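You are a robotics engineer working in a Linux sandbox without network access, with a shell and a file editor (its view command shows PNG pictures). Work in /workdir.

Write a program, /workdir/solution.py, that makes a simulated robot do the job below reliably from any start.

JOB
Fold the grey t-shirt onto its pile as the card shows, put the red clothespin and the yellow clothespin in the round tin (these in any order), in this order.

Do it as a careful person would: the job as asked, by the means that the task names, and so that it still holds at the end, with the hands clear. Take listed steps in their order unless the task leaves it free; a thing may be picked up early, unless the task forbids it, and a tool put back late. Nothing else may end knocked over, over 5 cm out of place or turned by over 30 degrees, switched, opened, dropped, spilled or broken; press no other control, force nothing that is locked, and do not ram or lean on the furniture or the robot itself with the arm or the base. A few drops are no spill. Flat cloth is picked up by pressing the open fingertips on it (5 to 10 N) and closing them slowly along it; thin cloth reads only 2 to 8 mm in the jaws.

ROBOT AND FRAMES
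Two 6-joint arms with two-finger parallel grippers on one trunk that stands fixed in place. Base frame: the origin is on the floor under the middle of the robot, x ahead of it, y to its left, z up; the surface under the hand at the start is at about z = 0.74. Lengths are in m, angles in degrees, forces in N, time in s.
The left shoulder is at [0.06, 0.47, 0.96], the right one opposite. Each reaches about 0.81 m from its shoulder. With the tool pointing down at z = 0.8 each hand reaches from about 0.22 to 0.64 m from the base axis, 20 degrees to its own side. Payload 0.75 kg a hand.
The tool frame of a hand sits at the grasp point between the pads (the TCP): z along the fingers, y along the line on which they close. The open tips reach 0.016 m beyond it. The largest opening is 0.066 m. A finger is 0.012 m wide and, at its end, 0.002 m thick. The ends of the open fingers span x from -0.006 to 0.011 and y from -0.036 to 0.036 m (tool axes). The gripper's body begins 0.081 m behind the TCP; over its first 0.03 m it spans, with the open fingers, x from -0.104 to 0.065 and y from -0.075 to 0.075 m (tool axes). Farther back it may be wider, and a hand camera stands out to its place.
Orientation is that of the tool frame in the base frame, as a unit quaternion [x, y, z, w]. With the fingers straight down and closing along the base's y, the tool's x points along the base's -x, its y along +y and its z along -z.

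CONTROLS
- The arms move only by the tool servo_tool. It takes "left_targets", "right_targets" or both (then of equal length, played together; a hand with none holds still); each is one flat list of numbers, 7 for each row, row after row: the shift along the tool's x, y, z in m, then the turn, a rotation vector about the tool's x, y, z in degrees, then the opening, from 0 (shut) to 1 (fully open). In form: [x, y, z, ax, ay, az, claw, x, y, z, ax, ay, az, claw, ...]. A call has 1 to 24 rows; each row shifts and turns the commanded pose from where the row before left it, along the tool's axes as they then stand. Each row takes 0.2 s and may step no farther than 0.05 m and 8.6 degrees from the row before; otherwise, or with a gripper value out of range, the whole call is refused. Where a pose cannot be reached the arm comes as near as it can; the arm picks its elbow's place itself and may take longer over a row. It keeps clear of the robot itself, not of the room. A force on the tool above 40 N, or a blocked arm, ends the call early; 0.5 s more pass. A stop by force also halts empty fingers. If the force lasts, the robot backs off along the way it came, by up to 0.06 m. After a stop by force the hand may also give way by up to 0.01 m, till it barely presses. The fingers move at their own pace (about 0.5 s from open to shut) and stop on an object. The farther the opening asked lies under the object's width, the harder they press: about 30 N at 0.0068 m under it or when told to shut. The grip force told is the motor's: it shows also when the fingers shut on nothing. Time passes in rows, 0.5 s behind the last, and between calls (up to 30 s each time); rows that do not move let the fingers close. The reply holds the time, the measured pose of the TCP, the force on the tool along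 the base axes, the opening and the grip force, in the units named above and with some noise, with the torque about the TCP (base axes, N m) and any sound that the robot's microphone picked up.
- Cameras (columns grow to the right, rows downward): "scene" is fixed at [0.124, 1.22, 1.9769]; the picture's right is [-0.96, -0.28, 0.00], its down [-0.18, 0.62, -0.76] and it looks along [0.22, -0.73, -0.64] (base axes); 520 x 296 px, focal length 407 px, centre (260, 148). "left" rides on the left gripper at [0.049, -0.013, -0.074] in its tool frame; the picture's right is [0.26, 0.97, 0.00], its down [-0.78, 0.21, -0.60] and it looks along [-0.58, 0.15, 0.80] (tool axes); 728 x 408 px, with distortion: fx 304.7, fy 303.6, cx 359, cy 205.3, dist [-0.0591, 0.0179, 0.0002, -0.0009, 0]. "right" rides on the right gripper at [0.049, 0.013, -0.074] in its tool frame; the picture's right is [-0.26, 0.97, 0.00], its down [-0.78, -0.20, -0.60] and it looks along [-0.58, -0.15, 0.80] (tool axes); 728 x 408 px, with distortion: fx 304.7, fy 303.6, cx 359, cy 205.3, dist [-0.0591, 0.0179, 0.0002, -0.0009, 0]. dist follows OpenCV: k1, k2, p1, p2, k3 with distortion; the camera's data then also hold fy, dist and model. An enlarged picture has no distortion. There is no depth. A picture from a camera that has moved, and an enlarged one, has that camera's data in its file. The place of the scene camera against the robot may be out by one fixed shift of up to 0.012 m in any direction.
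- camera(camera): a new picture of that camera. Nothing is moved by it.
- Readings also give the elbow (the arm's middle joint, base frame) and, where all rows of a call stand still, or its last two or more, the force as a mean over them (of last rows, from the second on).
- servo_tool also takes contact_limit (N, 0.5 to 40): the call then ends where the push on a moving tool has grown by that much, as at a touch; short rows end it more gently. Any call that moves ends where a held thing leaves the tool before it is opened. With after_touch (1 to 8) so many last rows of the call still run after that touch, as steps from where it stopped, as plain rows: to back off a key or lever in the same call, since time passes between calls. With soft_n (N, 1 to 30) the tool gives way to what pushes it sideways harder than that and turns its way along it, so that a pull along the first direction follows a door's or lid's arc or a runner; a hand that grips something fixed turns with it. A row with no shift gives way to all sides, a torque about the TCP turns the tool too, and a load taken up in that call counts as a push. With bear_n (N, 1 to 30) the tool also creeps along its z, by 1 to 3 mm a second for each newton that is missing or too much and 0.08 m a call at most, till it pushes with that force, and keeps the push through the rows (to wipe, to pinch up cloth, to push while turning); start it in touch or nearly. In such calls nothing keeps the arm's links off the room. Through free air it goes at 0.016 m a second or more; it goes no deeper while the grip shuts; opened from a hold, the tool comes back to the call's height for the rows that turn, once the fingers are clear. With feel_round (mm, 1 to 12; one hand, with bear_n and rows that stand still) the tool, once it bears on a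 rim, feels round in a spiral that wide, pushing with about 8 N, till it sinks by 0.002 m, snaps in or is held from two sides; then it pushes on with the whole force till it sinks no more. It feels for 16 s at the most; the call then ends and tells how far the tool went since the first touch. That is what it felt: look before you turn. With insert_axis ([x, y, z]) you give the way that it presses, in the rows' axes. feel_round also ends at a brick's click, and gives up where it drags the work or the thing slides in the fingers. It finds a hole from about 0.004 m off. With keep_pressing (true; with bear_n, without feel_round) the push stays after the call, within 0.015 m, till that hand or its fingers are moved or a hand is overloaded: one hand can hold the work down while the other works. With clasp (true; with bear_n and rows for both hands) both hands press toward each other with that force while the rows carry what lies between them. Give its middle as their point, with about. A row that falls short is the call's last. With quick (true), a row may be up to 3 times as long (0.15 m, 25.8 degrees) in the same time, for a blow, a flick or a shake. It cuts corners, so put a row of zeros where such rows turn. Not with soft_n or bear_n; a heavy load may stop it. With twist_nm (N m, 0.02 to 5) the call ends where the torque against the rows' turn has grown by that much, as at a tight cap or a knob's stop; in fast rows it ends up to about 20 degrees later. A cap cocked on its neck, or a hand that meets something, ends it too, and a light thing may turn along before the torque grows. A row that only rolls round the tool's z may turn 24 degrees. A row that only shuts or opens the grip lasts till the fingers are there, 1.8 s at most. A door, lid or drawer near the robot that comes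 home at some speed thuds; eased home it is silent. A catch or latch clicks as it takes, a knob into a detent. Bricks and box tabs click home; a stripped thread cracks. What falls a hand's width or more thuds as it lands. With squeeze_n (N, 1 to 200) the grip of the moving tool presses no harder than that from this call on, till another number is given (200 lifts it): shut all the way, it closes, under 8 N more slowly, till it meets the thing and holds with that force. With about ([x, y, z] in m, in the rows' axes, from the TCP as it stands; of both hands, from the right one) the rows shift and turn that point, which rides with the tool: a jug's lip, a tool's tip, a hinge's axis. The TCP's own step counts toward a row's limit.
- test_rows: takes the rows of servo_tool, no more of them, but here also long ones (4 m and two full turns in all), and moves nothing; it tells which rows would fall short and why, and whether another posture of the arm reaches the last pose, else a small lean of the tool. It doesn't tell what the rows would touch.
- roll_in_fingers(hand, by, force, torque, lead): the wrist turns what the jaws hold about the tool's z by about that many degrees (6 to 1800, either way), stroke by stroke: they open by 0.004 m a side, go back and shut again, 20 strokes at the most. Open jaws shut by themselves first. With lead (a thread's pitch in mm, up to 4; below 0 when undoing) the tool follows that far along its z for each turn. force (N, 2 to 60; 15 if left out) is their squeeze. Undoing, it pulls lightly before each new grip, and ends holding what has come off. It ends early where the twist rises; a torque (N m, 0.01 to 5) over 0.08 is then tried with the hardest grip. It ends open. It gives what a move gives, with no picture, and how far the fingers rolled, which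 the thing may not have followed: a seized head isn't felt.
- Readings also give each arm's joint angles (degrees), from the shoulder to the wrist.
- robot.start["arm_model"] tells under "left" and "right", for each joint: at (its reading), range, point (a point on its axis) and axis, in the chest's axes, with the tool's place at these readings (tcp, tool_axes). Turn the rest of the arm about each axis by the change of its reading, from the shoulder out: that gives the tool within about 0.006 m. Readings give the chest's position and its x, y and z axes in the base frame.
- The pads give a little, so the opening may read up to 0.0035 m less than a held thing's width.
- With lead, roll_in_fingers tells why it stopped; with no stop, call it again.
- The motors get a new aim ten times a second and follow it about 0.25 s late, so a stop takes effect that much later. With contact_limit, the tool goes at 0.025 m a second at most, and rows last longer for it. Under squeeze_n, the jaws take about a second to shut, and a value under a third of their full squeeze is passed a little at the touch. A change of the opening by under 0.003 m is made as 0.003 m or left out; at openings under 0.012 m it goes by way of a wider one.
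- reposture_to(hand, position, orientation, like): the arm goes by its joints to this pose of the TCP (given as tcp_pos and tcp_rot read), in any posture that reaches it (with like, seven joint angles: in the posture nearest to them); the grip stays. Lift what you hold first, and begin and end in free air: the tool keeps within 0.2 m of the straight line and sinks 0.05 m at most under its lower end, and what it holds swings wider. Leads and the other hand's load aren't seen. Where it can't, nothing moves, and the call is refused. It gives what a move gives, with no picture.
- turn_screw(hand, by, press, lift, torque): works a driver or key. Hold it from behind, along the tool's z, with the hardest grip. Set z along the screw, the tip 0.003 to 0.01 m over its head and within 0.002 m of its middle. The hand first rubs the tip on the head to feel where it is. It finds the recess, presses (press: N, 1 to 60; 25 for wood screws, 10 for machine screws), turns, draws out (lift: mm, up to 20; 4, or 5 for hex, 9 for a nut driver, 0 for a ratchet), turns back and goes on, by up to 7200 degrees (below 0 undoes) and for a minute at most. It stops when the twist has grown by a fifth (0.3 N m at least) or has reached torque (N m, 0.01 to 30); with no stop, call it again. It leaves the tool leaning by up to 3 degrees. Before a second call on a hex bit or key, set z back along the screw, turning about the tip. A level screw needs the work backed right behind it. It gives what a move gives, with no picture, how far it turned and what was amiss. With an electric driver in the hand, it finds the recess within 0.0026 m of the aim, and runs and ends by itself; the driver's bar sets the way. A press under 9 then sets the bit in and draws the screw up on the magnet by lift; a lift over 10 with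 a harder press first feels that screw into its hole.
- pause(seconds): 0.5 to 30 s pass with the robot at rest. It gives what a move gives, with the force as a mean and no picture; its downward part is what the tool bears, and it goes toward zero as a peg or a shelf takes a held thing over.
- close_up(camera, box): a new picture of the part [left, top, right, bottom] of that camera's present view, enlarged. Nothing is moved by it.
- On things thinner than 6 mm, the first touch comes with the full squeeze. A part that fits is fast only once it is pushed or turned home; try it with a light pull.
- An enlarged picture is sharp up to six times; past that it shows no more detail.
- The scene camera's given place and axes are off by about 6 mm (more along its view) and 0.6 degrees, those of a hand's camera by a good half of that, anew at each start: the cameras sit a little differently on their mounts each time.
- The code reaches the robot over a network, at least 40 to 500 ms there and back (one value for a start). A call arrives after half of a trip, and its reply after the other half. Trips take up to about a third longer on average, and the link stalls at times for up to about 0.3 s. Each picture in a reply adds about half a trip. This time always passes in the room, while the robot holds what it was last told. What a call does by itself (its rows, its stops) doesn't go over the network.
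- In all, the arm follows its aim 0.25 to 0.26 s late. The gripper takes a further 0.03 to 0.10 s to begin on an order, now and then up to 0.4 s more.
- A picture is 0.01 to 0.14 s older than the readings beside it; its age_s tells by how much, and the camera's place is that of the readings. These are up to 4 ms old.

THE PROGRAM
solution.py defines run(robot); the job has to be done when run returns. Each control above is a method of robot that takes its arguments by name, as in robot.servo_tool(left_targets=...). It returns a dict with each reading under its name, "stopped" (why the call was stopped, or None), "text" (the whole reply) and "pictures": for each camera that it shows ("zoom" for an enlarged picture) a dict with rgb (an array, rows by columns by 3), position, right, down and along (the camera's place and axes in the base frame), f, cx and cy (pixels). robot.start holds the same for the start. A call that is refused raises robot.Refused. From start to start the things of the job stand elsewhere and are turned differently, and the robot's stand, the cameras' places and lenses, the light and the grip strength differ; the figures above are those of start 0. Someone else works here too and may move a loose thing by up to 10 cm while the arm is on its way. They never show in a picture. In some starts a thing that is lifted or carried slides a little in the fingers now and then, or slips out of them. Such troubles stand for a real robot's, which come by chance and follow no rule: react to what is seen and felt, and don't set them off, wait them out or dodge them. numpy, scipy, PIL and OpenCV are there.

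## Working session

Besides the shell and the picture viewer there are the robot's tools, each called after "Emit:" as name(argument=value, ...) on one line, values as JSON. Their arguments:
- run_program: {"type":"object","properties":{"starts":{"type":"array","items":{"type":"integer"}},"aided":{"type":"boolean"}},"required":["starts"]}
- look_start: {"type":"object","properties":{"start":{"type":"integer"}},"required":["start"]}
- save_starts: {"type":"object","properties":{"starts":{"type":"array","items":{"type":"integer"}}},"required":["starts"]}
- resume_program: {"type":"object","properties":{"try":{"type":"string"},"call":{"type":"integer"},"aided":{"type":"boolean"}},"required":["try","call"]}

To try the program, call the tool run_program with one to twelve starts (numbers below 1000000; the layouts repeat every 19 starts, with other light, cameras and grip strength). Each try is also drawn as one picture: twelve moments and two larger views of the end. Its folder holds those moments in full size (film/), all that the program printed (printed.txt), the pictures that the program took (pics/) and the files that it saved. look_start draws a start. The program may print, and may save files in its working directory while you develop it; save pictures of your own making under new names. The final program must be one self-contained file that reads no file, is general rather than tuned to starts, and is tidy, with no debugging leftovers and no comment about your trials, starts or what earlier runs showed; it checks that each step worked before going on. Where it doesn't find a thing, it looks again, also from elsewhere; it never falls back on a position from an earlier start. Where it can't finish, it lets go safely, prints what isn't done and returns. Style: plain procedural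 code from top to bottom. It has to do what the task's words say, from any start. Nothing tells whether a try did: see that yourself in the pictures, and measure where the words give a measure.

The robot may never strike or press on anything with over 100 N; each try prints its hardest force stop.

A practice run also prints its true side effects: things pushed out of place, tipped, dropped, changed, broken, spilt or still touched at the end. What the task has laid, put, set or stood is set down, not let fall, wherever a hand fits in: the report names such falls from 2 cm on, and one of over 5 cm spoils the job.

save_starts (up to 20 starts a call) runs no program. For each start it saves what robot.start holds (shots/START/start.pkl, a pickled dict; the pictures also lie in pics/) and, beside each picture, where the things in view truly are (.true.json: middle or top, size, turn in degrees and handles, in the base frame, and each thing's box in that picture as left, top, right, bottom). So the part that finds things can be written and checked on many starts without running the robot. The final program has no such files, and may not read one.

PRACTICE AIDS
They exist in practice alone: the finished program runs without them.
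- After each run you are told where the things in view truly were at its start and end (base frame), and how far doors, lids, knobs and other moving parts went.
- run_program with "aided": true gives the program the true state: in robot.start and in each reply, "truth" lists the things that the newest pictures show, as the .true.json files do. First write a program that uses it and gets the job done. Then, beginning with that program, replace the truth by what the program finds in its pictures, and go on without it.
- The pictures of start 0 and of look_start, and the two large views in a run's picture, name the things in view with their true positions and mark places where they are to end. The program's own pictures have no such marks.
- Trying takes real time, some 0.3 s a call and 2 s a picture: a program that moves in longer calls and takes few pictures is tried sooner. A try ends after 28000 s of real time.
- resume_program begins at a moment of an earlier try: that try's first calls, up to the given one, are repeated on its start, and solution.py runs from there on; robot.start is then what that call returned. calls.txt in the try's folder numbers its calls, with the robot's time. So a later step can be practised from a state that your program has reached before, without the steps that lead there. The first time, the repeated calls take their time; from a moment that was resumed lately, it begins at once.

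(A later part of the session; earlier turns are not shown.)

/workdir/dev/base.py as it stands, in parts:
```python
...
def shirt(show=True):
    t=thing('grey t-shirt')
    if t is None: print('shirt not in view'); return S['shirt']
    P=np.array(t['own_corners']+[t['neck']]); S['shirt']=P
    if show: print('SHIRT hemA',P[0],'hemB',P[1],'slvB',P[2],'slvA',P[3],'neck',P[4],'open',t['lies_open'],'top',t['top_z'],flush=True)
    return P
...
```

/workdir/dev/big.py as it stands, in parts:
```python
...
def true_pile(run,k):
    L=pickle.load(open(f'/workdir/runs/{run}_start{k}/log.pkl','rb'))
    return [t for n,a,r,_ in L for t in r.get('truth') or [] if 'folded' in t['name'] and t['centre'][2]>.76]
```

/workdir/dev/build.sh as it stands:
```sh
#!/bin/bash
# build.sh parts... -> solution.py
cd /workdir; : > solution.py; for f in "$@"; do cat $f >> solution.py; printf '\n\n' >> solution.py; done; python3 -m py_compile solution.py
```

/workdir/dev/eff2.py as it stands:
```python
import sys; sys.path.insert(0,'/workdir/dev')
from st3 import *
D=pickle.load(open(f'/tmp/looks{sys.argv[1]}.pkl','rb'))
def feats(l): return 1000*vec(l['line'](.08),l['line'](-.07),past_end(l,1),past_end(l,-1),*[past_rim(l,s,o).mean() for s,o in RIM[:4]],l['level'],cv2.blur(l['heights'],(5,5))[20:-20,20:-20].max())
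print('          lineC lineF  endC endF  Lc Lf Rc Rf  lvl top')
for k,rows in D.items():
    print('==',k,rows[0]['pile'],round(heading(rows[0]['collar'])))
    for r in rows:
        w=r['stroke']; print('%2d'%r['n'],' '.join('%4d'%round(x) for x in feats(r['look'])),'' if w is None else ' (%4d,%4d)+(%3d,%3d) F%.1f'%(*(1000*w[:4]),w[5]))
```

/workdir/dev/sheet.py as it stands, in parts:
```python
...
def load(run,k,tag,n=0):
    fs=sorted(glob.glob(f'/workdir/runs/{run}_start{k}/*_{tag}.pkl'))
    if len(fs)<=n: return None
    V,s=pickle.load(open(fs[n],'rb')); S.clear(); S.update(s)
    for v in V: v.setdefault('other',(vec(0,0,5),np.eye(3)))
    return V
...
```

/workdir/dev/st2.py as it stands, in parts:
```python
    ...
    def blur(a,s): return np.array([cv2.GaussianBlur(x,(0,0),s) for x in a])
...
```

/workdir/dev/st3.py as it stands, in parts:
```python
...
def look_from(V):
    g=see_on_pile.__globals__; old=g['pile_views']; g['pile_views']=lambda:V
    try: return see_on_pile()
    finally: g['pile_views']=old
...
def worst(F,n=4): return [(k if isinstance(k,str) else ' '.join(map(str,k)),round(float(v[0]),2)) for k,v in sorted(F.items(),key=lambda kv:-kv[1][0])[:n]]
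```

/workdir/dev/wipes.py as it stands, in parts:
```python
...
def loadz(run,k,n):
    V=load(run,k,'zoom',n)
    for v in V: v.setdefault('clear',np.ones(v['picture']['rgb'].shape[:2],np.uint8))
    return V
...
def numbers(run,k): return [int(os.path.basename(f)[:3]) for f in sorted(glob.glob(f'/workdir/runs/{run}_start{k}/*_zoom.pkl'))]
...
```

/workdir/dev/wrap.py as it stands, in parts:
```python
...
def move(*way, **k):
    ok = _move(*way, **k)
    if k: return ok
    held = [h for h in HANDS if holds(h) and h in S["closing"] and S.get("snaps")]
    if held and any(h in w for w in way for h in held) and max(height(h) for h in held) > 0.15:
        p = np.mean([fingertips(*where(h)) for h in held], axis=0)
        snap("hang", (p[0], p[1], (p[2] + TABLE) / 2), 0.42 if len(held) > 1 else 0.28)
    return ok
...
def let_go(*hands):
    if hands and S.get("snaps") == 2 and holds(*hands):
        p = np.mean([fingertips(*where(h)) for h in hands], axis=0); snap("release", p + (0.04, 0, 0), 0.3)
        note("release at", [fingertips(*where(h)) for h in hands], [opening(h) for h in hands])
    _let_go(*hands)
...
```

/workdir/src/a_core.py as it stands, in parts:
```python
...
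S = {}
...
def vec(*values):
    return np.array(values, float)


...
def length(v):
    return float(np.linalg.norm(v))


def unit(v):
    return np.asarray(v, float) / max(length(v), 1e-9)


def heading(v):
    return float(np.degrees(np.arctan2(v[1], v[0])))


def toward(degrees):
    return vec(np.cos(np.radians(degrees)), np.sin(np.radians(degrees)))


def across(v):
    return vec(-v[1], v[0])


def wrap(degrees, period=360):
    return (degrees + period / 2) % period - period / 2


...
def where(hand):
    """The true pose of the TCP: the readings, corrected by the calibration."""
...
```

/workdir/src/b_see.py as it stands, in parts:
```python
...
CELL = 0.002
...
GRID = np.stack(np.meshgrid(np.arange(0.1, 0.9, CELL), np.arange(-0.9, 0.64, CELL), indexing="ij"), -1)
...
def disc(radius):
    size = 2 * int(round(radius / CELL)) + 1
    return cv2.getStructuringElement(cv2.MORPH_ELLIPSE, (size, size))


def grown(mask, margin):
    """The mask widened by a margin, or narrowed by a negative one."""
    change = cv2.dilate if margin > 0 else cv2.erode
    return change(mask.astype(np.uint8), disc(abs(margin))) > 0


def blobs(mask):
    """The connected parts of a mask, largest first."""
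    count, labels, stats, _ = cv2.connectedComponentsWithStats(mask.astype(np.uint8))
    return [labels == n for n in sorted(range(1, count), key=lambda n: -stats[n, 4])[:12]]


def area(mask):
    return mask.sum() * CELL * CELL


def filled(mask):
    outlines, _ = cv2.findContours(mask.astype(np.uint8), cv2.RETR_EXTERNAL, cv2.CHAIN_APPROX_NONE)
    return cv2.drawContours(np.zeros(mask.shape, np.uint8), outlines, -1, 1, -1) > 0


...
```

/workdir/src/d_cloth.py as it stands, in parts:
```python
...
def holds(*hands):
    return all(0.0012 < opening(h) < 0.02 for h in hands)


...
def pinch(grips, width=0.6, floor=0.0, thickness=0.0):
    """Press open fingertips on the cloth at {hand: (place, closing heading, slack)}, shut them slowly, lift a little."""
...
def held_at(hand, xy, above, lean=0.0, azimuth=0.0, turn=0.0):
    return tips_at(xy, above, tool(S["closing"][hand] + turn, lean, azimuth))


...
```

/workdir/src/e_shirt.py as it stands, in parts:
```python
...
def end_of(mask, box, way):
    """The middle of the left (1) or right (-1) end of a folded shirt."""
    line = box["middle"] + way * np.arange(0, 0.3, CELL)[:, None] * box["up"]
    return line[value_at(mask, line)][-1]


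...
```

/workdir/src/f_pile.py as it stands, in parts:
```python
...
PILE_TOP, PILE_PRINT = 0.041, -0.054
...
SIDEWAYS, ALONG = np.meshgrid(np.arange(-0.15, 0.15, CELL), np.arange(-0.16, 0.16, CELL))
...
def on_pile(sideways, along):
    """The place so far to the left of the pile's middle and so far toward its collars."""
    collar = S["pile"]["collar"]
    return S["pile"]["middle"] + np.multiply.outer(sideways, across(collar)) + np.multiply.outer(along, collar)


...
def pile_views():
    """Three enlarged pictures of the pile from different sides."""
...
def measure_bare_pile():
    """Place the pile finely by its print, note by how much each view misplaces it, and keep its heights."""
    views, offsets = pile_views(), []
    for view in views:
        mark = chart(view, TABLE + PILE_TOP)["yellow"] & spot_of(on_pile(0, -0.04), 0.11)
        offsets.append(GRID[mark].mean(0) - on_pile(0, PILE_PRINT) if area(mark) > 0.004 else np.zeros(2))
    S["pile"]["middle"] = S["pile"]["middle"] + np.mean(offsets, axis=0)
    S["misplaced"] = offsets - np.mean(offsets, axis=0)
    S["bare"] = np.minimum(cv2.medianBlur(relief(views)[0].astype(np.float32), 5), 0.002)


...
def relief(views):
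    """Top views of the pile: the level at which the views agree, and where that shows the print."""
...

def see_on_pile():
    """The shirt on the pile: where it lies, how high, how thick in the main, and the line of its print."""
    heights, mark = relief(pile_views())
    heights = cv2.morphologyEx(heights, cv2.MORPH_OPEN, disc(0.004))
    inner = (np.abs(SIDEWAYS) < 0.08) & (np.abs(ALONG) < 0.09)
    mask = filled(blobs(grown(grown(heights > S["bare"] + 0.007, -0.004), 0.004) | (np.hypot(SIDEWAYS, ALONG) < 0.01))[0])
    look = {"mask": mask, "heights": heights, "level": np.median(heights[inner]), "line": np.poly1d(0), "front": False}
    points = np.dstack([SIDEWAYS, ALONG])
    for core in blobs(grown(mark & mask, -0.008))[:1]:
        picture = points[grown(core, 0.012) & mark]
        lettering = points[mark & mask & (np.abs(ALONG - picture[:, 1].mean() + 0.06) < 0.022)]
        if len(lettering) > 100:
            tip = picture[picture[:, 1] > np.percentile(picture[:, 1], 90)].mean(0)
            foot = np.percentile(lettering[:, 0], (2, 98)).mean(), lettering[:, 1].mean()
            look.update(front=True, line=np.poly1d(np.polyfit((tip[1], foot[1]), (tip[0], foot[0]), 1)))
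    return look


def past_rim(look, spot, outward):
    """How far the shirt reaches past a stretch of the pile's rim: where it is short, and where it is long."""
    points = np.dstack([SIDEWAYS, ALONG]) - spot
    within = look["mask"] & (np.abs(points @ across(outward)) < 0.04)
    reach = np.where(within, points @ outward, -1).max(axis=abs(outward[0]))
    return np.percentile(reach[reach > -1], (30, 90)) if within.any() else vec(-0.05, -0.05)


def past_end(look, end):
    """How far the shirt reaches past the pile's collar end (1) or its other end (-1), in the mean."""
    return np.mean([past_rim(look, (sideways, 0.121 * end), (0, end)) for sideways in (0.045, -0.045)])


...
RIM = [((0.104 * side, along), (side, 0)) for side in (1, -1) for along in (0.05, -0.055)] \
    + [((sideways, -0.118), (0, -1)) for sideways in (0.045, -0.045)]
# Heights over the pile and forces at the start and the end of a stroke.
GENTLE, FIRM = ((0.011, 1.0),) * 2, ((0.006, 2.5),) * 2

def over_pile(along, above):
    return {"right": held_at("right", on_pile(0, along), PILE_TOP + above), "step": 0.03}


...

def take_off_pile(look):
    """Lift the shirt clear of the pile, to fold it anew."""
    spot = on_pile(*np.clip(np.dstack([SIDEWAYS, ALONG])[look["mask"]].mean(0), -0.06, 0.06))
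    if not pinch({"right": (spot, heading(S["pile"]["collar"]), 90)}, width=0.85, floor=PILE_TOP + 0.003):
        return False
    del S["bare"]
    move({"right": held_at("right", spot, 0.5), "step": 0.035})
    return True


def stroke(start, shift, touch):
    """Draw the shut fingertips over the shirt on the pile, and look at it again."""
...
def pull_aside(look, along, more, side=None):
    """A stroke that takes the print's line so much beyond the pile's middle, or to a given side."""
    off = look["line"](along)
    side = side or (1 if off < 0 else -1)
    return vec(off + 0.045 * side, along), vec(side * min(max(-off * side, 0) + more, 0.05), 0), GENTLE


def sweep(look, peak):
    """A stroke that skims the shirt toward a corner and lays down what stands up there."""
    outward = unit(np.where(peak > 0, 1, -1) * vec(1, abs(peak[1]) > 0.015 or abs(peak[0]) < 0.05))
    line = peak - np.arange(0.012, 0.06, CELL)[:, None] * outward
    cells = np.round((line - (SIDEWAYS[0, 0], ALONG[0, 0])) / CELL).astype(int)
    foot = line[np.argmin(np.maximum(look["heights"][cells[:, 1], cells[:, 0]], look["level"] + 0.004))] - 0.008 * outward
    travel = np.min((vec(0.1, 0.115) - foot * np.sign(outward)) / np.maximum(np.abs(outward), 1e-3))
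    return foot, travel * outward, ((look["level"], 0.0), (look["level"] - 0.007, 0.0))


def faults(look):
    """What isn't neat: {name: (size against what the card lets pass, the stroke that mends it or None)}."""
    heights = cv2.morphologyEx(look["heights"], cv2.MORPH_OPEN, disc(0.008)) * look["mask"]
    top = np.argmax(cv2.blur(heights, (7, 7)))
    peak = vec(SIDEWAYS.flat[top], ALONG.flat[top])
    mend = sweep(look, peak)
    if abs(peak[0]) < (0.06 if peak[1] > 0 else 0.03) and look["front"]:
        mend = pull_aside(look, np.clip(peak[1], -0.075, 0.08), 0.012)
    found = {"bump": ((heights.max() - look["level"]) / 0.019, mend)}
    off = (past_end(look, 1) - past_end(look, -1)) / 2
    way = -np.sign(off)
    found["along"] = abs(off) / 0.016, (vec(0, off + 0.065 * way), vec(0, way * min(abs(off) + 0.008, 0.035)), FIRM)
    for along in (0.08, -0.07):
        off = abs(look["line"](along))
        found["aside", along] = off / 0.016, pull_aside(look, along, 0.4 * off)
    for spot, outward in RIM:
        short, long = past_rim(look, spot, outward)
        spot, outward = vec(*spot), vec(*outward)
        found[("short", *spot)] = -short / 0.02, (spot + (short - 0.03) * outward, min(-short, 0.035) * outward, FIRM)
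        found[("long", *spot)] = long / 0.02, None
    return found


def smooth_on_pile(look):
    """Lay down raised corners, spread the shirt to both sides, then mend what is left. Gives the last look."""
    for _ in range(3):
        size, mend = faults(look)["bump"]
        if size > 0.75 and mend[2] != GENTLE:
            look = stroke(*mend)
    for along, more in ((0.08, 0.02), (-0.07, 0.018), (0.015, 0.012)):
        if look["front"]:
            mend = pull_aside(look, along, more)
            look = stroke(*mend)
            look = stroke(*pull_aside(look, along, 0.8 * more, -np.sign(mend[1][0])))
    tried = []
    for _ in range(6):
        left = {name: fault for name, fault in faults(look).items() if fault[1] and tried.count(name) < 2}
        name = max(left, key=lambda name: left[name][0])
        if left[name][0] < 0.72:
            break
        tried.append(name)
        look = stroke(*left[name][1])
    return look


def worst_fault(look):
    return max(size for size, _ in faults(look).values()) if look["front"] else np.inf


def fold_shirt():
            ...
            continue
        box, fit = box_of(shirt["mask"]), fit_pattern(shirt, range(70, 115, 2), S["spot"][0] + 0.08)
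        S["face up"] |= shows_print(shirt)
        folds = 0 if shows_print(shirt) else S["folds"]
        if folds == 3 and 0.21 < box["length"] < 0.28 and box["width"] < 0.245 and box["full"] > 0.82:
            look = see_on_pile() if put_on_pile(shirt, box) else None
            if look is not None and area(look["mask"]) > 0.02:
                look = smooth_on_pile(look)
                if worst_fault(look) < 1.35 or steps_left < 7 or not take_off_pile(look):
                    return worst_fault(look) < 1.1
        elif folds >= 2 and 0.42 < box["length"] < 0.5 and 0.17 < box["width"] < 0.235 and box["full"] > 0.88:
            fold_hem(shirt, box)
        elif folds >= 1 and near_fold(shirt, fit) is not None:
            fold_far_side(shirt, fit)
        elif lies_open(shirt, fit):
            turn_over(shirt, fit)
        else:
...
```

```bash
cd /workdir; python dev/eff2.py 019 | cut -c1-110
```

```text
          lineC lineF  endC endF  Lc Lf Rc Rf  lvl top
== 19 [ 0.417 -0.486] -4
 1   -6    4   14   18  -11    1   -6   -5   30   51  (  38,  80)+( 26,  0) F1.0
 2   -7    5   13   18   -9    1   -6   -5   30   50  ( -51,  80)+(-16,  0) F1.0
 3  -14    4   13   20  -10    0   -1   -5   30   49  ( -40, -70)+(-22,  0) F1.0
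 4  -19   -6   12   21  -10   -2   -1   -1   26   48  (  38, -70)+( 20,  0) F1.0
 5  -12    2   11   22   -9    0   -3   -4   28   47  (  38,  15)+( 18,  0) F1.0
 6   -4    4   11   22   -2    2   -4   -4   26   46  ( -45,  15)+( -9,  0) F1.0
 7  -13    2   11   23   -8   -1   -1   -4   26   42  (  32,  80)+( 17,  0) F1.0
 8  -11    2   11   23  -10    0   -1   -4   26   42  (  40,   2)+( 16,  0) F1.0
 9   -7    3   11   22   -2    1   -1   -4   26   46  (  43,   2)+( 13,  0) F1.0
10   -5    3   11   22   -3    1   -1   -4   26   50 
== 20 [ 0.408 -0.67 ] 12
 1  -22  -21   -7   10  -17   -6   -9    8   36   56  (  22,  80)+( 42,  0) F1.0
 2   -2  -16   -1   14   -8   -1   -9    6   34   54  ( -46,  80)+(-16,  0) F1.0
 3  -15  -18    1   13   -6   -1   -8    5   34   46  (  26, -70)+( 36,  0) F1.0
 4   -4    2   -7   15   -2    9  -11   -1   32   48  ( -43, -70)+(-16,  0) F1.0
 5   -6   -4   -7   16    0    7  -10    0   30   50  (  40,  15)+( 16,  0) F1.0
 6    3   -2   -9   17   -3    8  -11    1   30   48  ( -44,  15)+(-10,  0) F1.0
 7   -2   -4   -7   17   -4    8  -11    2   28   43  (   0,  53)+(  0, 19) F2.5
 8   -2   -5    4   14   -4    7  -11    2   28   41 
== 21 [ 0.463 -0.681] 23
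 1   -8   10   11  -13   -7    3   -8   -9   36   49  (  37,  80)+( 27,  0) F1.0
 2    8   13   16  -15   11    4   -8   -8   34   46  ( -37,  80)+(-23,  0) F1.0
 3   -7   14   15  -16   11    4   -2   -9   32   44  ( -30, -70)+(-32,  0) F1.0
 4   -9   -7   16   -8   11  -12    2    8   30   40  (  38, -70)+( 21,  0) F1.0
 5   -6    2   15   -9   11   -7    1    5   28   40  (  42,  15)+( 14,  0) F1.0
 6    0    3   13   -1   15   -1    2    4   28   38  ( -43,  15)+(-10,  0) F1.0
 7   -5    2   14    1   15   -1    2    5   28   42 
== 24 [ 0.438 -0.627] -10
 1    0    0   18  -37  -10  -17   -4  -26   44   78  ( -25, -23)+(-74,-74) F0.0
 2  -30  -15   12  -20  -11  -19    5   -1   38   52  (  15,  80)+( 50,  0) F1.0
 3    2   -6   20  -23    1  -12   -9   -7   32   54  ( -43,  80)+(-17,  0) F1.0
 4   -1   -7   22  -24    5  -11   -3   -7   30   52  (  38, -70)+( 24,  0) F1.0
 5   -3    3   22  -15    4   -7   -3   -9   28   46  ( -42, -70)+(-16,  0) F1.0
 6   -2   -2   22  -14    6   -4   -3   -6   26   48  (  42,  15)+( 14,  0) F1.0
 7   -1   -1   21  -13    7   -4   -3   -6   26   47  ( -46,  15)+( -9,  0) F1.0
 8   -7   -1   20  -12    7   -3   -3   -6   26   46  (  45, -62)+(  0,-26) F2.5
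 9   -8   -2   18   -4    8   -9   -3   -6   26   48  (  41,  12)+( 58,-58) F0.0
10   57   31   -6    9   44   36  -18  -17   24   40  (  11,  80)+(-50,  0) F1.0
11   31   22   -2    4   36   28  -11  -14   24   40  ( -14,  80)+(-43,  0) F1.0
12    2   14    4   10   24   20   -8  -13   24   44  (  42, -14)+( 57,-57) F0.0
13   55   45  -22   14   44   44  -16  -25   22   34  (   0, -70)+(-50,  0) F1.0
14   39   23  -21   20   41   38  -14  -14   22   32 
== 25 [ 0.416 -0.459] 4
 1   -4   27    4  -19  -12    1   -3   -6   40   64  ( -18, -18)+(-81,-81) F0.0
 2   -1   -1    4    8  -12   -1   -3    5   34   56  (  43,  80)+( 21,  0) F1.0
 3    8    1    3    8  -10    0   -2    5   34   53  ( -36,  80)+(-24,  0) F1.0
 4   -4   -1    7    7  -12   -1    0    5   32   59  (  44, -70)+( 18,  0) F1.0
 5    5    8    4   12  -10    3    0    3   30   49  ( -36, -70)+(-22,  0) F1.0
 6   -6    1    4   11  -10    0    1    6   28   48  (  42,  15)+( 14,  0) F1.0
 7   10    5    3   10  -10    1    1    6   28   46  ( -37,  15)+(-17,  0) F1.0
 8   -4   -1    5   14  -10   -1    2    7   28   42 
== 28 [ 0.501 -0.531] -16
 1    1    4   15  -13  -10   -8   -9   -5   40   60  (  -2, -68)+(-46,-46) F0.0
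 2   -8   -6    9   11  -10  -13   -5   -5   36   44  (  36,  80)+( 28,  0) F1.0
 3    8   -4   10   10  -10  -12   -7   -8   34   48  ( -37,  80)+(-23,  0) F1.0
 4   -6   -5   12    9   -7  -18   -4   -5   34   44  (  40, -70)+( 23,  0) F1.0
 5   -1    4   11    8   -7   -3   -5   -5   32   42  ( -40, -70)+(-18,  0) F1.0
 6   -6   -4   11   11  -11   -5   -4   -4   30   44  (  39,  15)+( 17,  0) F1.0
 7   11    2   10   12   -2   -2   -4   -4   30   40  ( -38,  15)+(-16,  0) F1.0
 8   -3   -1    9   10   -9   -8   -4   -4   30   40 
== 32 [ 0.484 -0.559] -10
 1    1   13   20  -10   -8    1   -9  -16   36   48  ( -43,  80)+(-21,  0) F1.0
 2  -16   15   21    0  -10    1   -1  -15   34   46  (  29,  80)+( 32,  0) F1.0
 3    4   17   21    0    0    1   -3  -12   30   42  ( -27, -70)+(-35,  0) F1.0
 4   -2   -2   18    7   -5   -6   -1    3   30   38  (  43, -70)+( 16,  0) F1.0
 5   -8    6   18    6  -10   -5   -1    2   28   40  (  43,  15)+( 14,  0) F1.0
 6    1    6   17    5   -1   -3   -1    2   28   40  ( -42,  15)+(-12,  0) F1.0
 7   -7    5   17    5   -1   -5   -1    2   26   38 
== 33 [ 0.457 -0.575] 4
 1    3   15   10   -3   -7    4   -8   -8   32   46  ( -42,  80)+(-23,  0) F1.0
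 2   -8   14   14   -2   -3    2   -6   -9   30   42  (  36,  80)+( 24,  0) F1.0
 3    1   16   14   -2   -2    5   -7   -7   28   42  ( -28, -70)+(-34,  0) F1.0
 4   -5   -4   12   -4   -6   -4   -4    6   28   38  (  41, -70)+( 18,  0) F1.0
 5   -4    0   11   -5   -5   -4   -3    6   28   36  (  42,  15)+( 14,  0) F1.0
 6    3    1   11   -4   -6   -8   -4    6   28   36  ( -42,  15)+(-11,  0) F1.0
 7   -4   -1   10   -4   -3   -4   -4    6   26   34 
== 34 [ 0.399 -0.565] -5
 1    6   15   23    5  -11   -3   -6  -10   36   48  ( -38,  80)+(-26,  0) F1.0
 2   -8   16   20   10  -11   -3    0   -9   32   44  (  36,  80)+( 24,  0) F1.0
 3    8   15   18   10  -11   -2   -3  -10   30   42  ( -29, -70)+(-33,  0) F1.0
 4   -2   -1   17   10   -9  -16   -3   -4   30   46  (  44, -70)+( 15,  0) F1.0
 5   -2    6   17    9   -9   -6   -1   -5   28   47  ( -43,  15)+(-13,  0) F1.0
 6   -7    4   17   11   -9  -10   -2   -4   28   40  (  43,  15)+( 11,  0) F1.0
 7   -2    5   17   10   -8   -5   -2   -4   26   44 
== 35 [ 0.545 -0.47 ] 0
 1  -34    7    5  -22  -11  -17    1  -11   40   64  (  11,  80)+( 50,  0) F1.0
 2  -11   30   11  -17    4   -5   -6  -17   34   62  ( -55,  80)+(-16,  0) F1.0
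 3  -13   31   12  -16    4   -4   -4  -12   34   62  ( -14, -70)+(-48,  0) F1.0
 4  -13    8   12    8    2  -10   -1    6   28   62  (  53, -70)+( 14,  0) F1.0
 5  -10   13   12    8    3  -13   -1    6   28   62  ( -45,  15)+(-12,  0) F1.0
 6  -10   12   12    8    2  -10   -1    6   28   62  (  44,  15)+( 10,  0) F1.0
 7   -7   13   12    9    3  -11   -1    5   28   62  ( -38, -22)+(-61,-61) F0.0
 8  -38  -33  -13   22  -10  -16   18   24   26   47  (   7,  80)+( 50,  0) F1.0
 9  -23  -28  -15   21   -7  -15   18   24   26   42  (  16, -70)+( 39,  0) F1.0
10  -23  -10  -16   21   -8   -8    7   15   26   42  (  21,  80)+( 32,  0) F1.0
11  -19  -10  -15   20   -2   -8    7   15   24   42  (   0,  47)+(  0, 25) F2.5
12   -9  -10    0   19   -2   -8    6   15   26   46  ( -46, -62)+(-52,-52) F0.0
13  -41  -40  -20   33  -12  -17   27   27   24   42 
== 37 [ 0.419 -0.573] -17
 1   -7   20   28  -39   -4    1    9    1   40   56  (  38,  80)+( 26,  0) F1.0
 2    7   17   27  -38   -4    3   10   -2   36   58  ( -38,  80)+(-22,  0) F1.0
 3    3   16   32  -37   -3    3   13    5   34   56  ( -29, -70)+(-33,  0) F1.0
 4    3    2   35  -27   -8   -9   16   13   34   47  (  47, -70)+( 14,  0) F1.0
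 5   -3   13   36  -21   -8   -7   17   13   32   47  ( -41,  15)+(-15,  0) F1.0
 6    0    4   34  -24   -8   -8   17   14   32   48  (  46,  15)+(  9,  0) F1.0
 7    4    9   36  -25   -9   -5   17   14   30   49  (   0, -34)+(  0,-35) F2.5
 8  -25    2   28   -9   -9   -2   18   17   30   44  (  20,  80)+( 34,  0) F1.0
 9  -14   14   20   -8   -1   -2   18   17   28   44  (   0, -50)+(  0,-22) F2.5
10  -20   12   17   -8   -2   -2   18   18   30   43  (  24,  80)+( 28,  0) F1.0
11  -10   15   14   -9    5   -1   18   18   28   42  ( -30, -70)+(-20,  0) F1.0
12   -9   10   14    5    4   -6   18   18   26   42  (  41,  30)+( 15,  0) F1.0
```

```bash
cd /workdir; cat > /tmp/t3.py <<'E'
import sys,glob,os,re,pickle; sys.path.insert(0,'/workdir/dev')
from st3 import *
for run in ('018','019'):
  D=pickle.load(open(f'/tmp/looks{run}.pkl','rb'))
  for k,rows in D.items():
    if not rows: continue
    t=open(f'/workdir/runs/{run}_start{k}/notes.txt').read(); r=rows[-1]; l=r['look']
    tr=eval(re.search(r'#%d .* pile (\{.*\})'%r['call'],t)[1]); C=np.array(tr['corners'])[:,:2]
    tp=true_pile(run,k)[0]; c=toward(heading(r['collar'])); P=(C-np.array(tp['centre'])[:2])@np.array([across(c),c]).T
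    s=np.sort(P[:,0]); a=np.sort(P[:,1])
    m=re.search(r'> put_on_pile',t); t0=eval(re.findall(r'see (\{.*\})',t[:m.start()])[-1]); C0=np.array(t0['corners'])[:,:2]
    d=lambda C:sorted([(length(C[0]-C[1])+length(C[2]-C[3]))/2,(length(C[1]-C[2])+length(C[3]-C[0]))/2])
    box=re.findall(r'< box_of L (\S+)',t[:m.start()])[-1]
    print(run,'%2s'%k,'packet',box,np.round(d(C0),3),'true',np.round(d(C),3),'R L F C',np.round(1000*vec(-s[:2].mean()-.1025,s[2:].mean()-.1025,-a[:2].mean()-.121,a[2:].mean()-.121)),'mine F C %3.0f %3.0f'%(1000*past_end(l,-1),1000*past_end(l,1)),tr['top_z'])
print(tp); print(tr)
E
python /tmp/t3.py
```

```text
018  3 packet 0.254 [0.2   0.228] true [0.199 0.234] R L F C [-0. -5. -8.  0.] mine F C  -2  12 0.816
018  4 packet 0.234 [0.2   0.205] true [0.182 0.23 ] R L F C [ -1. -22. -13.  -1.] mine F C  -1   5 0.818
018  6 packet 0.243 [0.182 0.228] true [0.199 0.216] R L F C [ -5.  -8.   1. -30.] mine F C  11   2 0.825
018  7 packet 0.253 [0.19  0.228] true [0.189 0.234] R L F C [-7. -9. -7. -1.] mine F C   5  21 0.815
018  9 packet 0.245 [0.199 0.217] true [0.196 0.227] R L F C [ -1.  -9.  -4. -13.] mine F C  13  28 0.813
018 10 packet 0.236 [0.181 0.212] true [0.172 0.227] R L F C [-17. -19.  -8. -10.] mine F C   7  -3 0.823
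018 11 packet 0.244 [0.197 0.218] true [0.184 0.226] R L F C [-10. -11.   1. -17.] mine F C   8  20 0.816
018 12 packet 0.256 [0.196 0.223] true [0.187 0.234] R L F C [-21.   3.  -8.  -0.] mine F C   5  21 0.82
018 14 packet 0.245 [0.196 0.212] true [0.187 0.227] R L F C [-25.   7. -18.   2.] mine F C  -1  15 0.82
018 16 packet 0.248 [0.205 0.219] true [0.175 0.248] R L F C [-10. -20.  10.  -6.] mine F C   8  26 0.819
018 17 packet 0.248 [0.212 0.213] true [0.188 0.227] R L F C [ -8. -10. -13.  -5.] mine F C   4  13 0.823
019 19 packet 0.252 [0.205 0.225] true [0.196 0.237] R L F C [-9. -1.  2. -8.] mine F C  22  11 0.817
019 20 packet 0.250 [0.208 0.225] true [0.175 0.246] R L F C [-25.  -5.   6.  -5.] mine F C  14   4 0.822
019 21 packet 0.248 [0.201 0.218] true [0.196 0.22 ] R L F C [-16.   6. -20.  -4.] mine F C   1  14 0.818
019 24 packet 0.239 [0.198 0.205] true [0.208 0.212] R L F C [-26.  32.   3. -38.] mine F C  20 -21 0.814
019 25 packet 0.249 [0.204 0.221] true [0.189 0.216] R L F C [ -4. -14.  -2. -26.] mine F C  14   5 0.817
019 28 packet 0.254 [0.201 0.226] true [0.187 0.225] R L F C [-15.  -3.  -7. -10.] mine F C  10   9 0.817
019 32 packet 0.254 [0.197 0.229] true [0.193 0.233] R L F C [ -8.  -4. -15.   6.] mine F C   5  17 0.823
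019 33 packet 0.240 [0.198 0.218] true [0.196 0.227] R L F C [ -2.  -8. -11.  -5.] mine F C  -4  10 0.817
019 34 packet 0.253 [0.204 0.227] true [0.196 0.24 ] R L F C [-6. -4. -5.  3.] mine F C  10  17 0.817
019 35 packet 0.246 [0.207 0.217] true [0.203 0.216] R L F C [ 25. -27.  18. -45.] mine F C  33 -20 0.825
019 37 packet 0.251 [0.204 0.226] true [0.197 0.214] R L F C [  7.   0. -34. -11.] mine F C   5  14 0.824
{'name': 'folded grey t-shirt', 'centre': [0.404, -0.579, 0.771], 'size': [0.215, 0.244, 0.021], 'yaw': -108.0, 'tilt': 0, 'foot_top_z': [0.761, 0.781]}
{'centre': [0.416, -0.574, 0.794], 'corners': [[0.464, -0.702, 0.792], [0.556, -0.512, 0.786], [0.336, -0.457, 0.8], [0.3, -0.671, 0.784]], 'top_z': 0.824, 'own_corners': [[0.512, -0.532, 0.783], [0.464, -0.702, 0.792], [0.503, -0.548, 0.794], [0.473, -0.62, 0.784]], 'lies_open': 0.29, 'neck': [0.519, -0.577, 0.783]}
```

```bash
cd /workdir; cat > /tmp/t4.py <<'E'
import sys,glob,os,re,pickle; sys.path.insert(0,'/workdir/dev')
from st3 import *
for run in ('018','019'):
  D=pickle.load(open(f'/tmp/looks{run}.pkl','rb'))
  for k,rows in D.items():
    if not rows: continue
    t=open(f'/workdir/runs/{run}_start{k}/notes.txt').read(); r=rows[-1]; l=r['look']
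    tr=eval(re.search(r'#%d .* pile (\{.*\})'%r['call'],t)[1]); C=np.array(tr['corners'])[:,:2]
    tp=true_pile(run,k)[0]; c=toward(heading(r['collar'])); M=np.array([across(c),c]).T; o=np.array(tp['centre'])[:2]
    P=(C-o)@M; a=np.sort(P[:,1]); nk=(np.array(tr['neck'])[:2]-o)@M
    m=re.search(r'> put_on_pile',t); t0=eval(re.findall(r'see (\{.*\})',t[:m.start()])[-1]); C0=np.array(t0['corners'])[:,:2]
    box=re.findall(r'< box_of L (\S+)',t[:m.start()])[-1]
    A=ALONG[l['mask']]
    print(run,'%2s'%k,'packet',box,'neck-fold %.0f'%(1000*(t0['neck'][1]-np.sort(C0[:,1])[:2].mean())),'| pile neck %3.0f foldcorners'%(1000*nk[1]),np.round(1000*a[:2]),'neck-fold %.0f'%(1000*(nk[1]-a[:2].mean())),'mine F C %3.0f %3.0f'%(1000*past_end(l,-1),1000*past_end(l,1)),'gauge',np.round(1000*(r['pile']-o)@M), 'com',np.round(1000*(np.array(tr['centre'])[:2]-o)@M))
E
python /tmp/t4.py
```

```text
018  3 packet 0.254 neck-fold 233 | pile neck 123 foldcorners [-116. -109.] neck-fold 235 mine F C  -2  12 gauge [2. 2.] com [-0. -4.]
018  4 packet 0.234 neck-fold 216 | pile neck 115 foldcorners [-123.  -94.] neck-fold 224 mine F C  -1   5 gauge [ -1. -10.] com [ -6. -11.]
018  6 packet 0.243 neck-fold 222 | pile neck 108 foldcorners [-127. -116.] neck-fold 230 mine F C  11   2 gauge [-0. -4.] com [ 13. -23.]
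018  7 packet 0.253 neck-fold 235 | pile neck 122 foldcorners [-119. -109.] neck-fold 236 mine F C   5  21 gauge [ 2. -5.] com [  5. -12.]
018  9 packet 0.245 neck-fold 221 | pile neck 108 foldcorners [-122. -113.] neck-fold 225 mine F C  13  28 gauge [7. 6.] com [ -5. -19.]
018 10 packet 0.236 neck-fold 214 | pile neck 110 foldcorners [-137.  -89.] neck-fold 223 mine F C   7  -3 gauge [-3.  2.] com [ -0. -17.]
018 11 packet 0.244 neck-fold 226 | pile neck 110 foldcorners [-123. -120.] neck-fold 232 mine F C   8  20 gauge [1. 4.] com [ -1. -20.]
018 12 packet 0.256 neck-fold 236 | pile neck 110 foldcorners [-117. -109.] neck-fold 223 mine F C   5  21 gauge [  3. -10.] com [ 17. -14.]
018 14 packet 0.245 neck-fold 228 | pile neck 130 foldcorners [-107. -100.] neck-fold 233 mine F C  -1  15 gauge [ 3. -6.] com [21. -0.]
018 16 packet 0.248 neck-fold 228 | pile neck 106 foldcorners [-137. -124.] neck-fold 237 mine F C   8  26 gauge [1. 1.] com [ -6. -27.]
018 17 packet 0.248 neck-fold 222 | pile neck 115 foldcorners [-116. -100.] neck-fold 224 mine F C   4  13 gauge [-6. -4.] com [ -2. -12.]
019 19 packet 0.252 neck-fold 234 | pile neck 111 foldcorners [-130. -116.] neck-fold 234 mine F C  22  11 gauge [0. 0.] com [  2. -20.]
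019 20 packet 0.250 neck-fold 236 | pile neck 104 foldcorners [-138. -116.] neck-fold 231 mine F C  14   4 gauge [-3. -2.] com [  9. -27.]
019 21 packet 0.248 neck-fold 224 | pile neck  90 foldcorners [-104.  -99.] neck-fold 192 mine F C   1  14 gauge [-2. -4.] com [9. 0.]
019 24 packet 0.239 neck-fold 219 | pile neck  84 foldcorners [-126. -122.] neck-fold 208 mine F C  20 -21 gauge [3. 2.] com [ 43. -30.]
019 25 packet 0.249 neck-fold 230 | pile neck 101 foldcorners [-123. -115.] neck-fold 220 mine F C  14   5 gauge [-0. -2.] com [ -0. -23.]
019 28 packet 0.254 neck-fold 233 | pile neck 113 foldcorners [-119. -108.] neck-fold 227 mine F C  10   9 gauge [7. 6.] com [  1. -16.]
019 32 packet 0.254 neck-fold 233 | pile neck 124 foldcorners [-113.  -98.] neck-fold 230 mine F C   5  17 gauge [2. 4.] com [-1. -2.]
019 33 packet 0.240 neck-fold 225 | pile neck 118 foldcorners [-117. -103.] neck-fold 228 mine F C  -4  10 gauge [ 2. -7.] com [-1. -9.]
019 34 packet 0.253 neck-fold 234 | pile neck 123 foldcorners [-124. -108.] neck-fold 239 mine F C  10  17 gauge [4. 1.] com [ 5. -5.]
019 35 packet 0.246 neck-fold 227 | pile neck  83 foldcorners [-143. -135.] neck-fold 222 mine F C  33 -20 gauge [1. 0.] com [-21. -39.]
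019 37 packet 0.251 neck-fold 234 | pile neck 109 foldcorners [-101.  -72.] neck-fold 196 mine F C   5  14 gauge [10. 13.] com [ 8. 10.]
```

```bash
cd /workdir; python - <<'E'
import re
p='src/f_pile.py'; s=open(p).read()
def rep(a,b):
    global s
    assert s.count(a)==1,a
    s=s.replace(a,b)
rep('''    S["bare"] = np.minimum(cv2.medianBlur(relief(views)[0].astype(np.float32), 5), 0.002)
''','''    heights, mark = relief(views)
    S["bare"], S["print"] = np.minimum(cv2.medianBlur(heights.astype(np.float32), 5), 0.002), max(area(mark), 0.006)
''')
a=s.index('def see_on_pile'); b=s.index('def past_rim')
s=s[:a]+'''def see_on_pile():
    """The shirt on the pile: where it lies, how high, how thick in the main, how much print shows and on what line."""
    heights, mark = relief(pile_views())
    points, line = np.dstack([SIDEWAYS, ALONG]), None
    heights = cv2.morphologyEx(heights, cv2.MORPH_OPEN, disc(0.004))
    mask = filled(blobs(grown(grown(heights > S["bare"] + 0.007, -0.004), 0.004) | (np.hypot(SIDEWAYS, ALONG) < 0.01))[0])
    for core in blobs(grown(mark & mask, -0.008))[:1]:
        # The printed picture has no grain to match, so it is taken to lie as high as the cloth round it.
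        plain = grown(core, 0.016)
        heights[plain] = np.clip(heights[plain], *np.percentile(heights[grown(plain, 0.008) & ~plain], (20, 80)))
        picture = points[grown(core, 0.012) & mark]
        lettering = points[mark & mask & (np.abs(ALONG - picture[:, 1].mean() + 0.06) < 0.018)]
        if len(lettering) > 120:
            tip = picture[picture[:, 1] > np.percentile(picture[:, 1], 90)].mean(0)
            foot = np.percentile(lettering[:, 0], (2, 98)).mean(), lettering[:, 1].mean()
            line = np.poly1d(np.polyfit((tip[1], foot[1]), (tip[0], foot[0]), 1))
    return {"mask": mask, "heights": cv2.morphologyEx(heights, cv2.MORPH_OPEN, disc(0.008)) * mask,
            "level": np.median(heights[(np.abs(SIDEWAYS) < 0.08) & (np.abs(ALONG) < 0.09)]),
            "print": area(mark & mask) / S["print"], "front": line is not None, "line": line or np.poly1d(0)}


'''+s[b:]
rep('((sideways, -0.118), (0, -1))','((sideways, -0.126), (0, -1))')
a=s.index('def over_pile'); b=s.index('def take_off_pile')
s=s[:a]+'''def over_pile(sideways, along, above):
    return {"right": held_at("right", on_pile(sideways, along), PILE_TOP + above), "step": 0.03}


def put_on_pile(shirt, box):
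    """Pinch the folded shirt through all its layers, turn it over as it hangs and draw it onto the pile.

    The pinch is so far from the fold that this end rolls over as a flap, which keeps the rest from pleating.
    """
    if "bare" not in S:
        measure_bare_pile()
    up, fold = box["up"], end_of(shirt["mask"], box, -1)
    points = GRID[shirt["mask"]] - fold
    middle = np.percentile(points[np.abs(points @ up - 0.05) < 0.025] @ across(up), (1, 99)).mean()
    # The side that was folded first curls more, so it gets the smaller share; the shirt then hangs a little askew.
    grip = fold + (middle + 0.005) * across(up) + 0.05 * up
    if not pinch({"right": (grip, heading(up), 0)}, width=1.0, floor=0.003, thickness=0.0055):
        return False
    S["folds"], hang = 0, box["length"] - 0.06
    if not move({"right": held_at("right", grip + 0.3 * hang * up, 0.7 * hang), "step": 0.035},
                {"right": held_at("right", grip + 0.4 * hang * up, hang + 0.1), "step": 0.035}):
        return False
    S["closing"]["right"] += wrap(heading(-S["pile"]["collar"]) - heading(up))
    far_edge = box["length"] / 2 - 0.018
    if not move(over_pile(0.014, far_edge + 0.025, hang + 0.05), {"rows": 3}) or not holds("right"):
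        return False
    # This curve keeps the hanging part taut.
    move(*[over_pile(sideways, far_edge + beyond - back * hang, above * hang) for sideways, beyond, back, above
           in ((0.014, 0.025, 0.0, 1.0), (0.01, 0.02, 0.2, 0.89), (0.002, 0.011, 0.55, 0.67), (-0.006, 0.0, 0.78, 0.43))])
    let_go("right")
    return True


'''+s[b:]
a=s.index('def sweep'); b=s.index('    off = (past_end(look, 1)')
s=s[:a]+'''def highest(look, part=True):
    """Where the shirt, or a part of it, stands up most, and by how much."""
    heights = look["heights"] * part
    top = np.argmax(cv2.blur(heights, (7, 7)))
    return vec(SIDEWAYS.flat[top], ALONG.flat[top]), heights.max() - look["level"]


def sweep(look, peak, farthest):
    """A stroke that skims the shirt toward a corner and lays down what stands up there."""
    outward = unit(np.where(peak > 0, 1, -1) * vec(1, abs(peak[1]) > 0.015 or abs(peak[0]) < 0.05))
    line = peak - np.arange(0.012, 0.06, CELL)[:, None] * outward
    cells = np.round((line - (SIDEWAYS[0, 0], ALONG[0, 0])) / CELL).astype(int)
    heights = np.maximum(look["heights"][cells[:, 1], cells[:, 0]], look["level"] + 0.004)
    foot = line[np.argmin(heights)] - 0.008 * outward
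    travel = np.min((vec(0.1, 0.115) - foot * np.sign(outward)) / np.maximum(np.abs(outward), 1e-3))
    return foot, min(travel, length(peak - foot) + farthest) * outward, ((heights.min() - 0.004, 0.0),) * 2


def unroll(look):
    """Sweep back the flap that hides the lettering, and then any corner that stays folded over it."""
    for n in range(4):
        ends = [past_rim(look, *stretch)[0] for stretch in RIM[-2:]]
        side = RIM[-2 + np.argmin(ends)][0][0]
        peak, rise = highest(look, (SIDEWAYS * np.sign(side) > 0.025) & (ALONG < -0.02))
        if n < 2 and not look["front"]:
            look = stroke(vec(0, min(np.mean(ends), 0) * -1 - 0.051), vec(0, -0.09), ((look["level"] - 0.003, 0.0),) * 2)
        elif look["print"] < 0.8 and rise > 0.012:
            look = stroke(*sweep(look, peak, 0.08))
    return look


def faults(look):
    """What isn't neat: {name: (size against what the card lets pass, the stroke that mends it or None)}."""
    peak, rise = highest(look)
    mend = sweep(look, peak, 0.012)
    if abs(peak[0]) < (0.06 if peak[1] > 0 else 0.03) and peak[1] > -0.075:
        mend = pull_aside(look, min(peak[1], 0.08), 0.012)
    found = {"bump": (rise / 0.019, mend), "print": ((1 - look["print"]) / 0.17, None)}
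'''+s[b:]
rep('''    """Lay down raised corners, spread the shirt to both sides, then mend what is left. Gives the last look."""
    for _ in range(3):
        size, mend = faults(look)["bump"]
        if size > 0.75 and mend[2] != GENTLE:
            look = stroke(*mend)
''','''    """Unroll the shirt's near end, spread it to both sides, then mend what is left. Gives the last look."""
    look = unroll(look)
''')
rep('vec(0, min(np.mean(ends), 0) * -1 - 0.051)','vec(0, -0.051 - min(np.mean(ends), 0))')
rep('worst_fault(look) < 1.35','worst_fault(look) < 1.25')
open(p,'w').write(s)
E
cat > /tmp/f.py <<'E'
import sys; sys.path.insert(0,'/workdir/dev')
from wipes import *
g=see_on_pile.__globals__
for run in ('018','019','023','024','025'):
    for d in sorted(glob.glob(f'/workdir/runs/{run}_start*')):
        k=d.split('start')[1]; N=len(numbers(run,k))
        if N<2: continue
        out=[]
        for n in sorted({1,N-1}):
            V=loadz(run,k,n); S['print']=0.00645; l=look_from(V)
            if n==1:
                rec=[]; g['stroke']=lambda *a:(rec.append(np.round(1000*vec(*a[0],*a[1],a[2][0][0])).astype(int).tolist()),l)[1]; unroll(l); out.append('front %d print %.2f %-28s'%(l['front'],l['print'],rec[:1]))
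            if n==N-1: out.append(str(worst(faults(l),3)))
        print(run,'%2s'%k,*out)
E
dev/build.sh src/[a-g]_*.py; head -20 dev/sheet.py; python /tmp/f.py
```

```text
"""sheet.py run tags starts : charts of kept views"""
exec(open('/workdir/dev/ld.py').read())
def load(run,k,tag,n=0):
    fs=sorted(glob.glob(f'/workdir/runs/{run}_start{k}/*_{tag}.pkl'))
    if len(fs)<=n: return None
    V,s=pickle.load(open(fs[n],'rb')); S.clear(); S.update(s)
    for v in V: v.setdefault('other',(vec(0,0,5),np.eye(3)))
    return V
def tile(run,k,tag,n=0,box=(.14,.74,-.36,.40),gain=1.6):
    V=load(run,k,tag,n)
    if V is None: return np.zeros((int((box[1]-box[0])/CELL),int((box[3]-box[2])/CELL),3),np.uint8)
    sh=find_shirt(V); c=merged([chart(v,TABLE+.004) for v in V]); im=np.ascontiguousarray(255*(c['rgb']/255)**(1/gain)*c['seen'][...,None])
    if sh: draw(im,outline(sh['mask']),(0,255,255))
    t=[t for t in S.get('truth',[]) if t['name']=='grey t-shirt']
    if t and 'own_corners' in t[0]:
        for p,col in zip(t[0]['own_corners']+[t[0]['neck']],[(255,0,0),(0,0,255),(0,200,255),(255,120,0),(0,255,0)]): dot(im,p[:2],col)
    return show(im,f'{k} {tag}',box)
if __name__=='__main__':
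    run,tags,ks=sys.argv[1],sys.argv[2].split(','),sys.argv[3].split(',')
    w=int(sys.argv[4]) if len(sys.argv)>4 else 380
018 10 front 1 print 0.63 [[-11, -21, -78, -78, 40]]   [('print', 0.94), ('long -0.104 -0.055', 0.9), ('short 0.104 -0.055', 0.7)]
018 11 front 1 print 0.85 []                           [('long -0.104 0.05', 0.8), ('short 0.104 0.05', 0.8), ('short 0.104 -0.055', 0.7)]
018 12 front 1 print 0.88 []                           [('long -0.104 0.05', 0.9), ('print', 0.61), ('long 0.104 -0.055', 0.5)]
018 14 front 1 print 0.92 []                           [('bump', 0.74), ('short 0.045 -0.126', 0.73), ('short -0.104 0.05', 0.6)]
018 16 front 0 print 0.46 [[0, -23, 0, -90, 33]]       [('long -0.104 0.05', 0.8), ('long -0.104 -0.055', 0.7), ('long 0.045 -0.126', 0.6)]
018 17 front 1 print 0.81 []                           [('short 0.104 0.05', 0.9), ('bump', 0.53), ('print', 0.46)]
018  3 front 1 print 0.82 []                           [('long -0.104 0.05', 0.81), ('short 0.104 -0.055', 0.7), ('print', 0.65)]
018  4 front 1 print 0.91 []                           [('long -0.104 -0.055', 0.7), ('short 0.104 -0.055', 0.7), ('short 0.104 0.05', 0.6)]
018  6 front 1 print 0.60 [[3, -1, -93, -93, 38]]      [('print', 0.83), ('short -0.104 -0.055', 0.8), ('bump', 0.74)]
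018  7 front 1 print 0.94 []                           [('short 0.104 -0.055', 0.6), ('short -0.104 -0.055', 0.5), ('short -0.045 -0.126', 0.5)]
018  9 front 0 print 0.50 [[0, -19, 0, -90, 35]]       [('short 0.104 -0.055', 0.8), ('long -0.045 -0.126', 0.7), ('long -0.104 -0.055', 0.61)]
019 19 front 1 print 0.93 []                           [('long 0.045 -0.126', 1.1), ('long -0.045 -0.126', 1.1), ('bump', 0.42)]
019 20 front 1 print 0.88 []                           [('short -0.104 0.05', 0.7), ('long 0.045 -0.126', 0.6), ('print', 0.54)]
019 21 front 1 print 0.66 []                           [('long 0.104 0.05', 1.0), ('print', 0.76), ('bump', 0.42)]
019 24 front 0 print 0.42 [[0, 0, 0, -90, 41]]         [('aside 0.08', 2.42), ('long 0.104 0.05', 2.1), ('long 0.104 -0.055', 2.0)]
019 25 front 1 print 0.78 [[-18, -18, -82, -82, 40]]   [('long 0.045 -0.126', 0.6), ('long -0.045 -0.126', 0.51), ('short 0.104 0.05', 0.5)]
019 28 front 1 print 0.94 []                           [('short 0.104 0.05', 0.6), ('short 0.104 -0.055', 0.6), ('long 0.045 -0.126', 0.5)]
019 32 front 1 print 0.74 []                           [('short 0.045 -0.126', 0.7), ('bump', 0.53), ('print', 0.48)]
019 33 front 1 print 0.91 []                           [('short 0.045 -0.126', 0.6), ('short -0.045 -0.126', 0.6), ('print', 0.58)]
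019 34 front 1 print 0.79 []                           [('long 0.045 -0.126', 0.6), ('long -0.045 -0.126', 0.6), ('bump', 0.53)]
019 35 front 0 print 0.62 [[0, -19, 0, -90, 37]]       [('aside 0.08', 2.52), ('aside -0.07', 2.52), ('along', 1.66)]
019 37 front 1 print 0.46 []                           [('print', 2.33), ('long -0.104 0.05', 1.1), ('long -0.104 -0.055', 1.0)]
023 35 front 0 print 0.55 [[0, 19, 0, -90, 39]]        [('short 0.045 -0.126', 3.5), ('short -0.045 -0.126', 3.5), ('print', 2.65)]
024 35 front 0 print 0.60 [[0, -13, 0, -90, 41]]       [('aside 0.08', 2.1), ('bump', 1.16), ('short 0.104 0.05', 0.8)]
025 35 front 0 print 0.57 [[0, -5, 0, -90, 41]]        [('aside 0.08', 1.49), ('bump', 0.95), ('long 0.104 -0.055', 0.91)]
```

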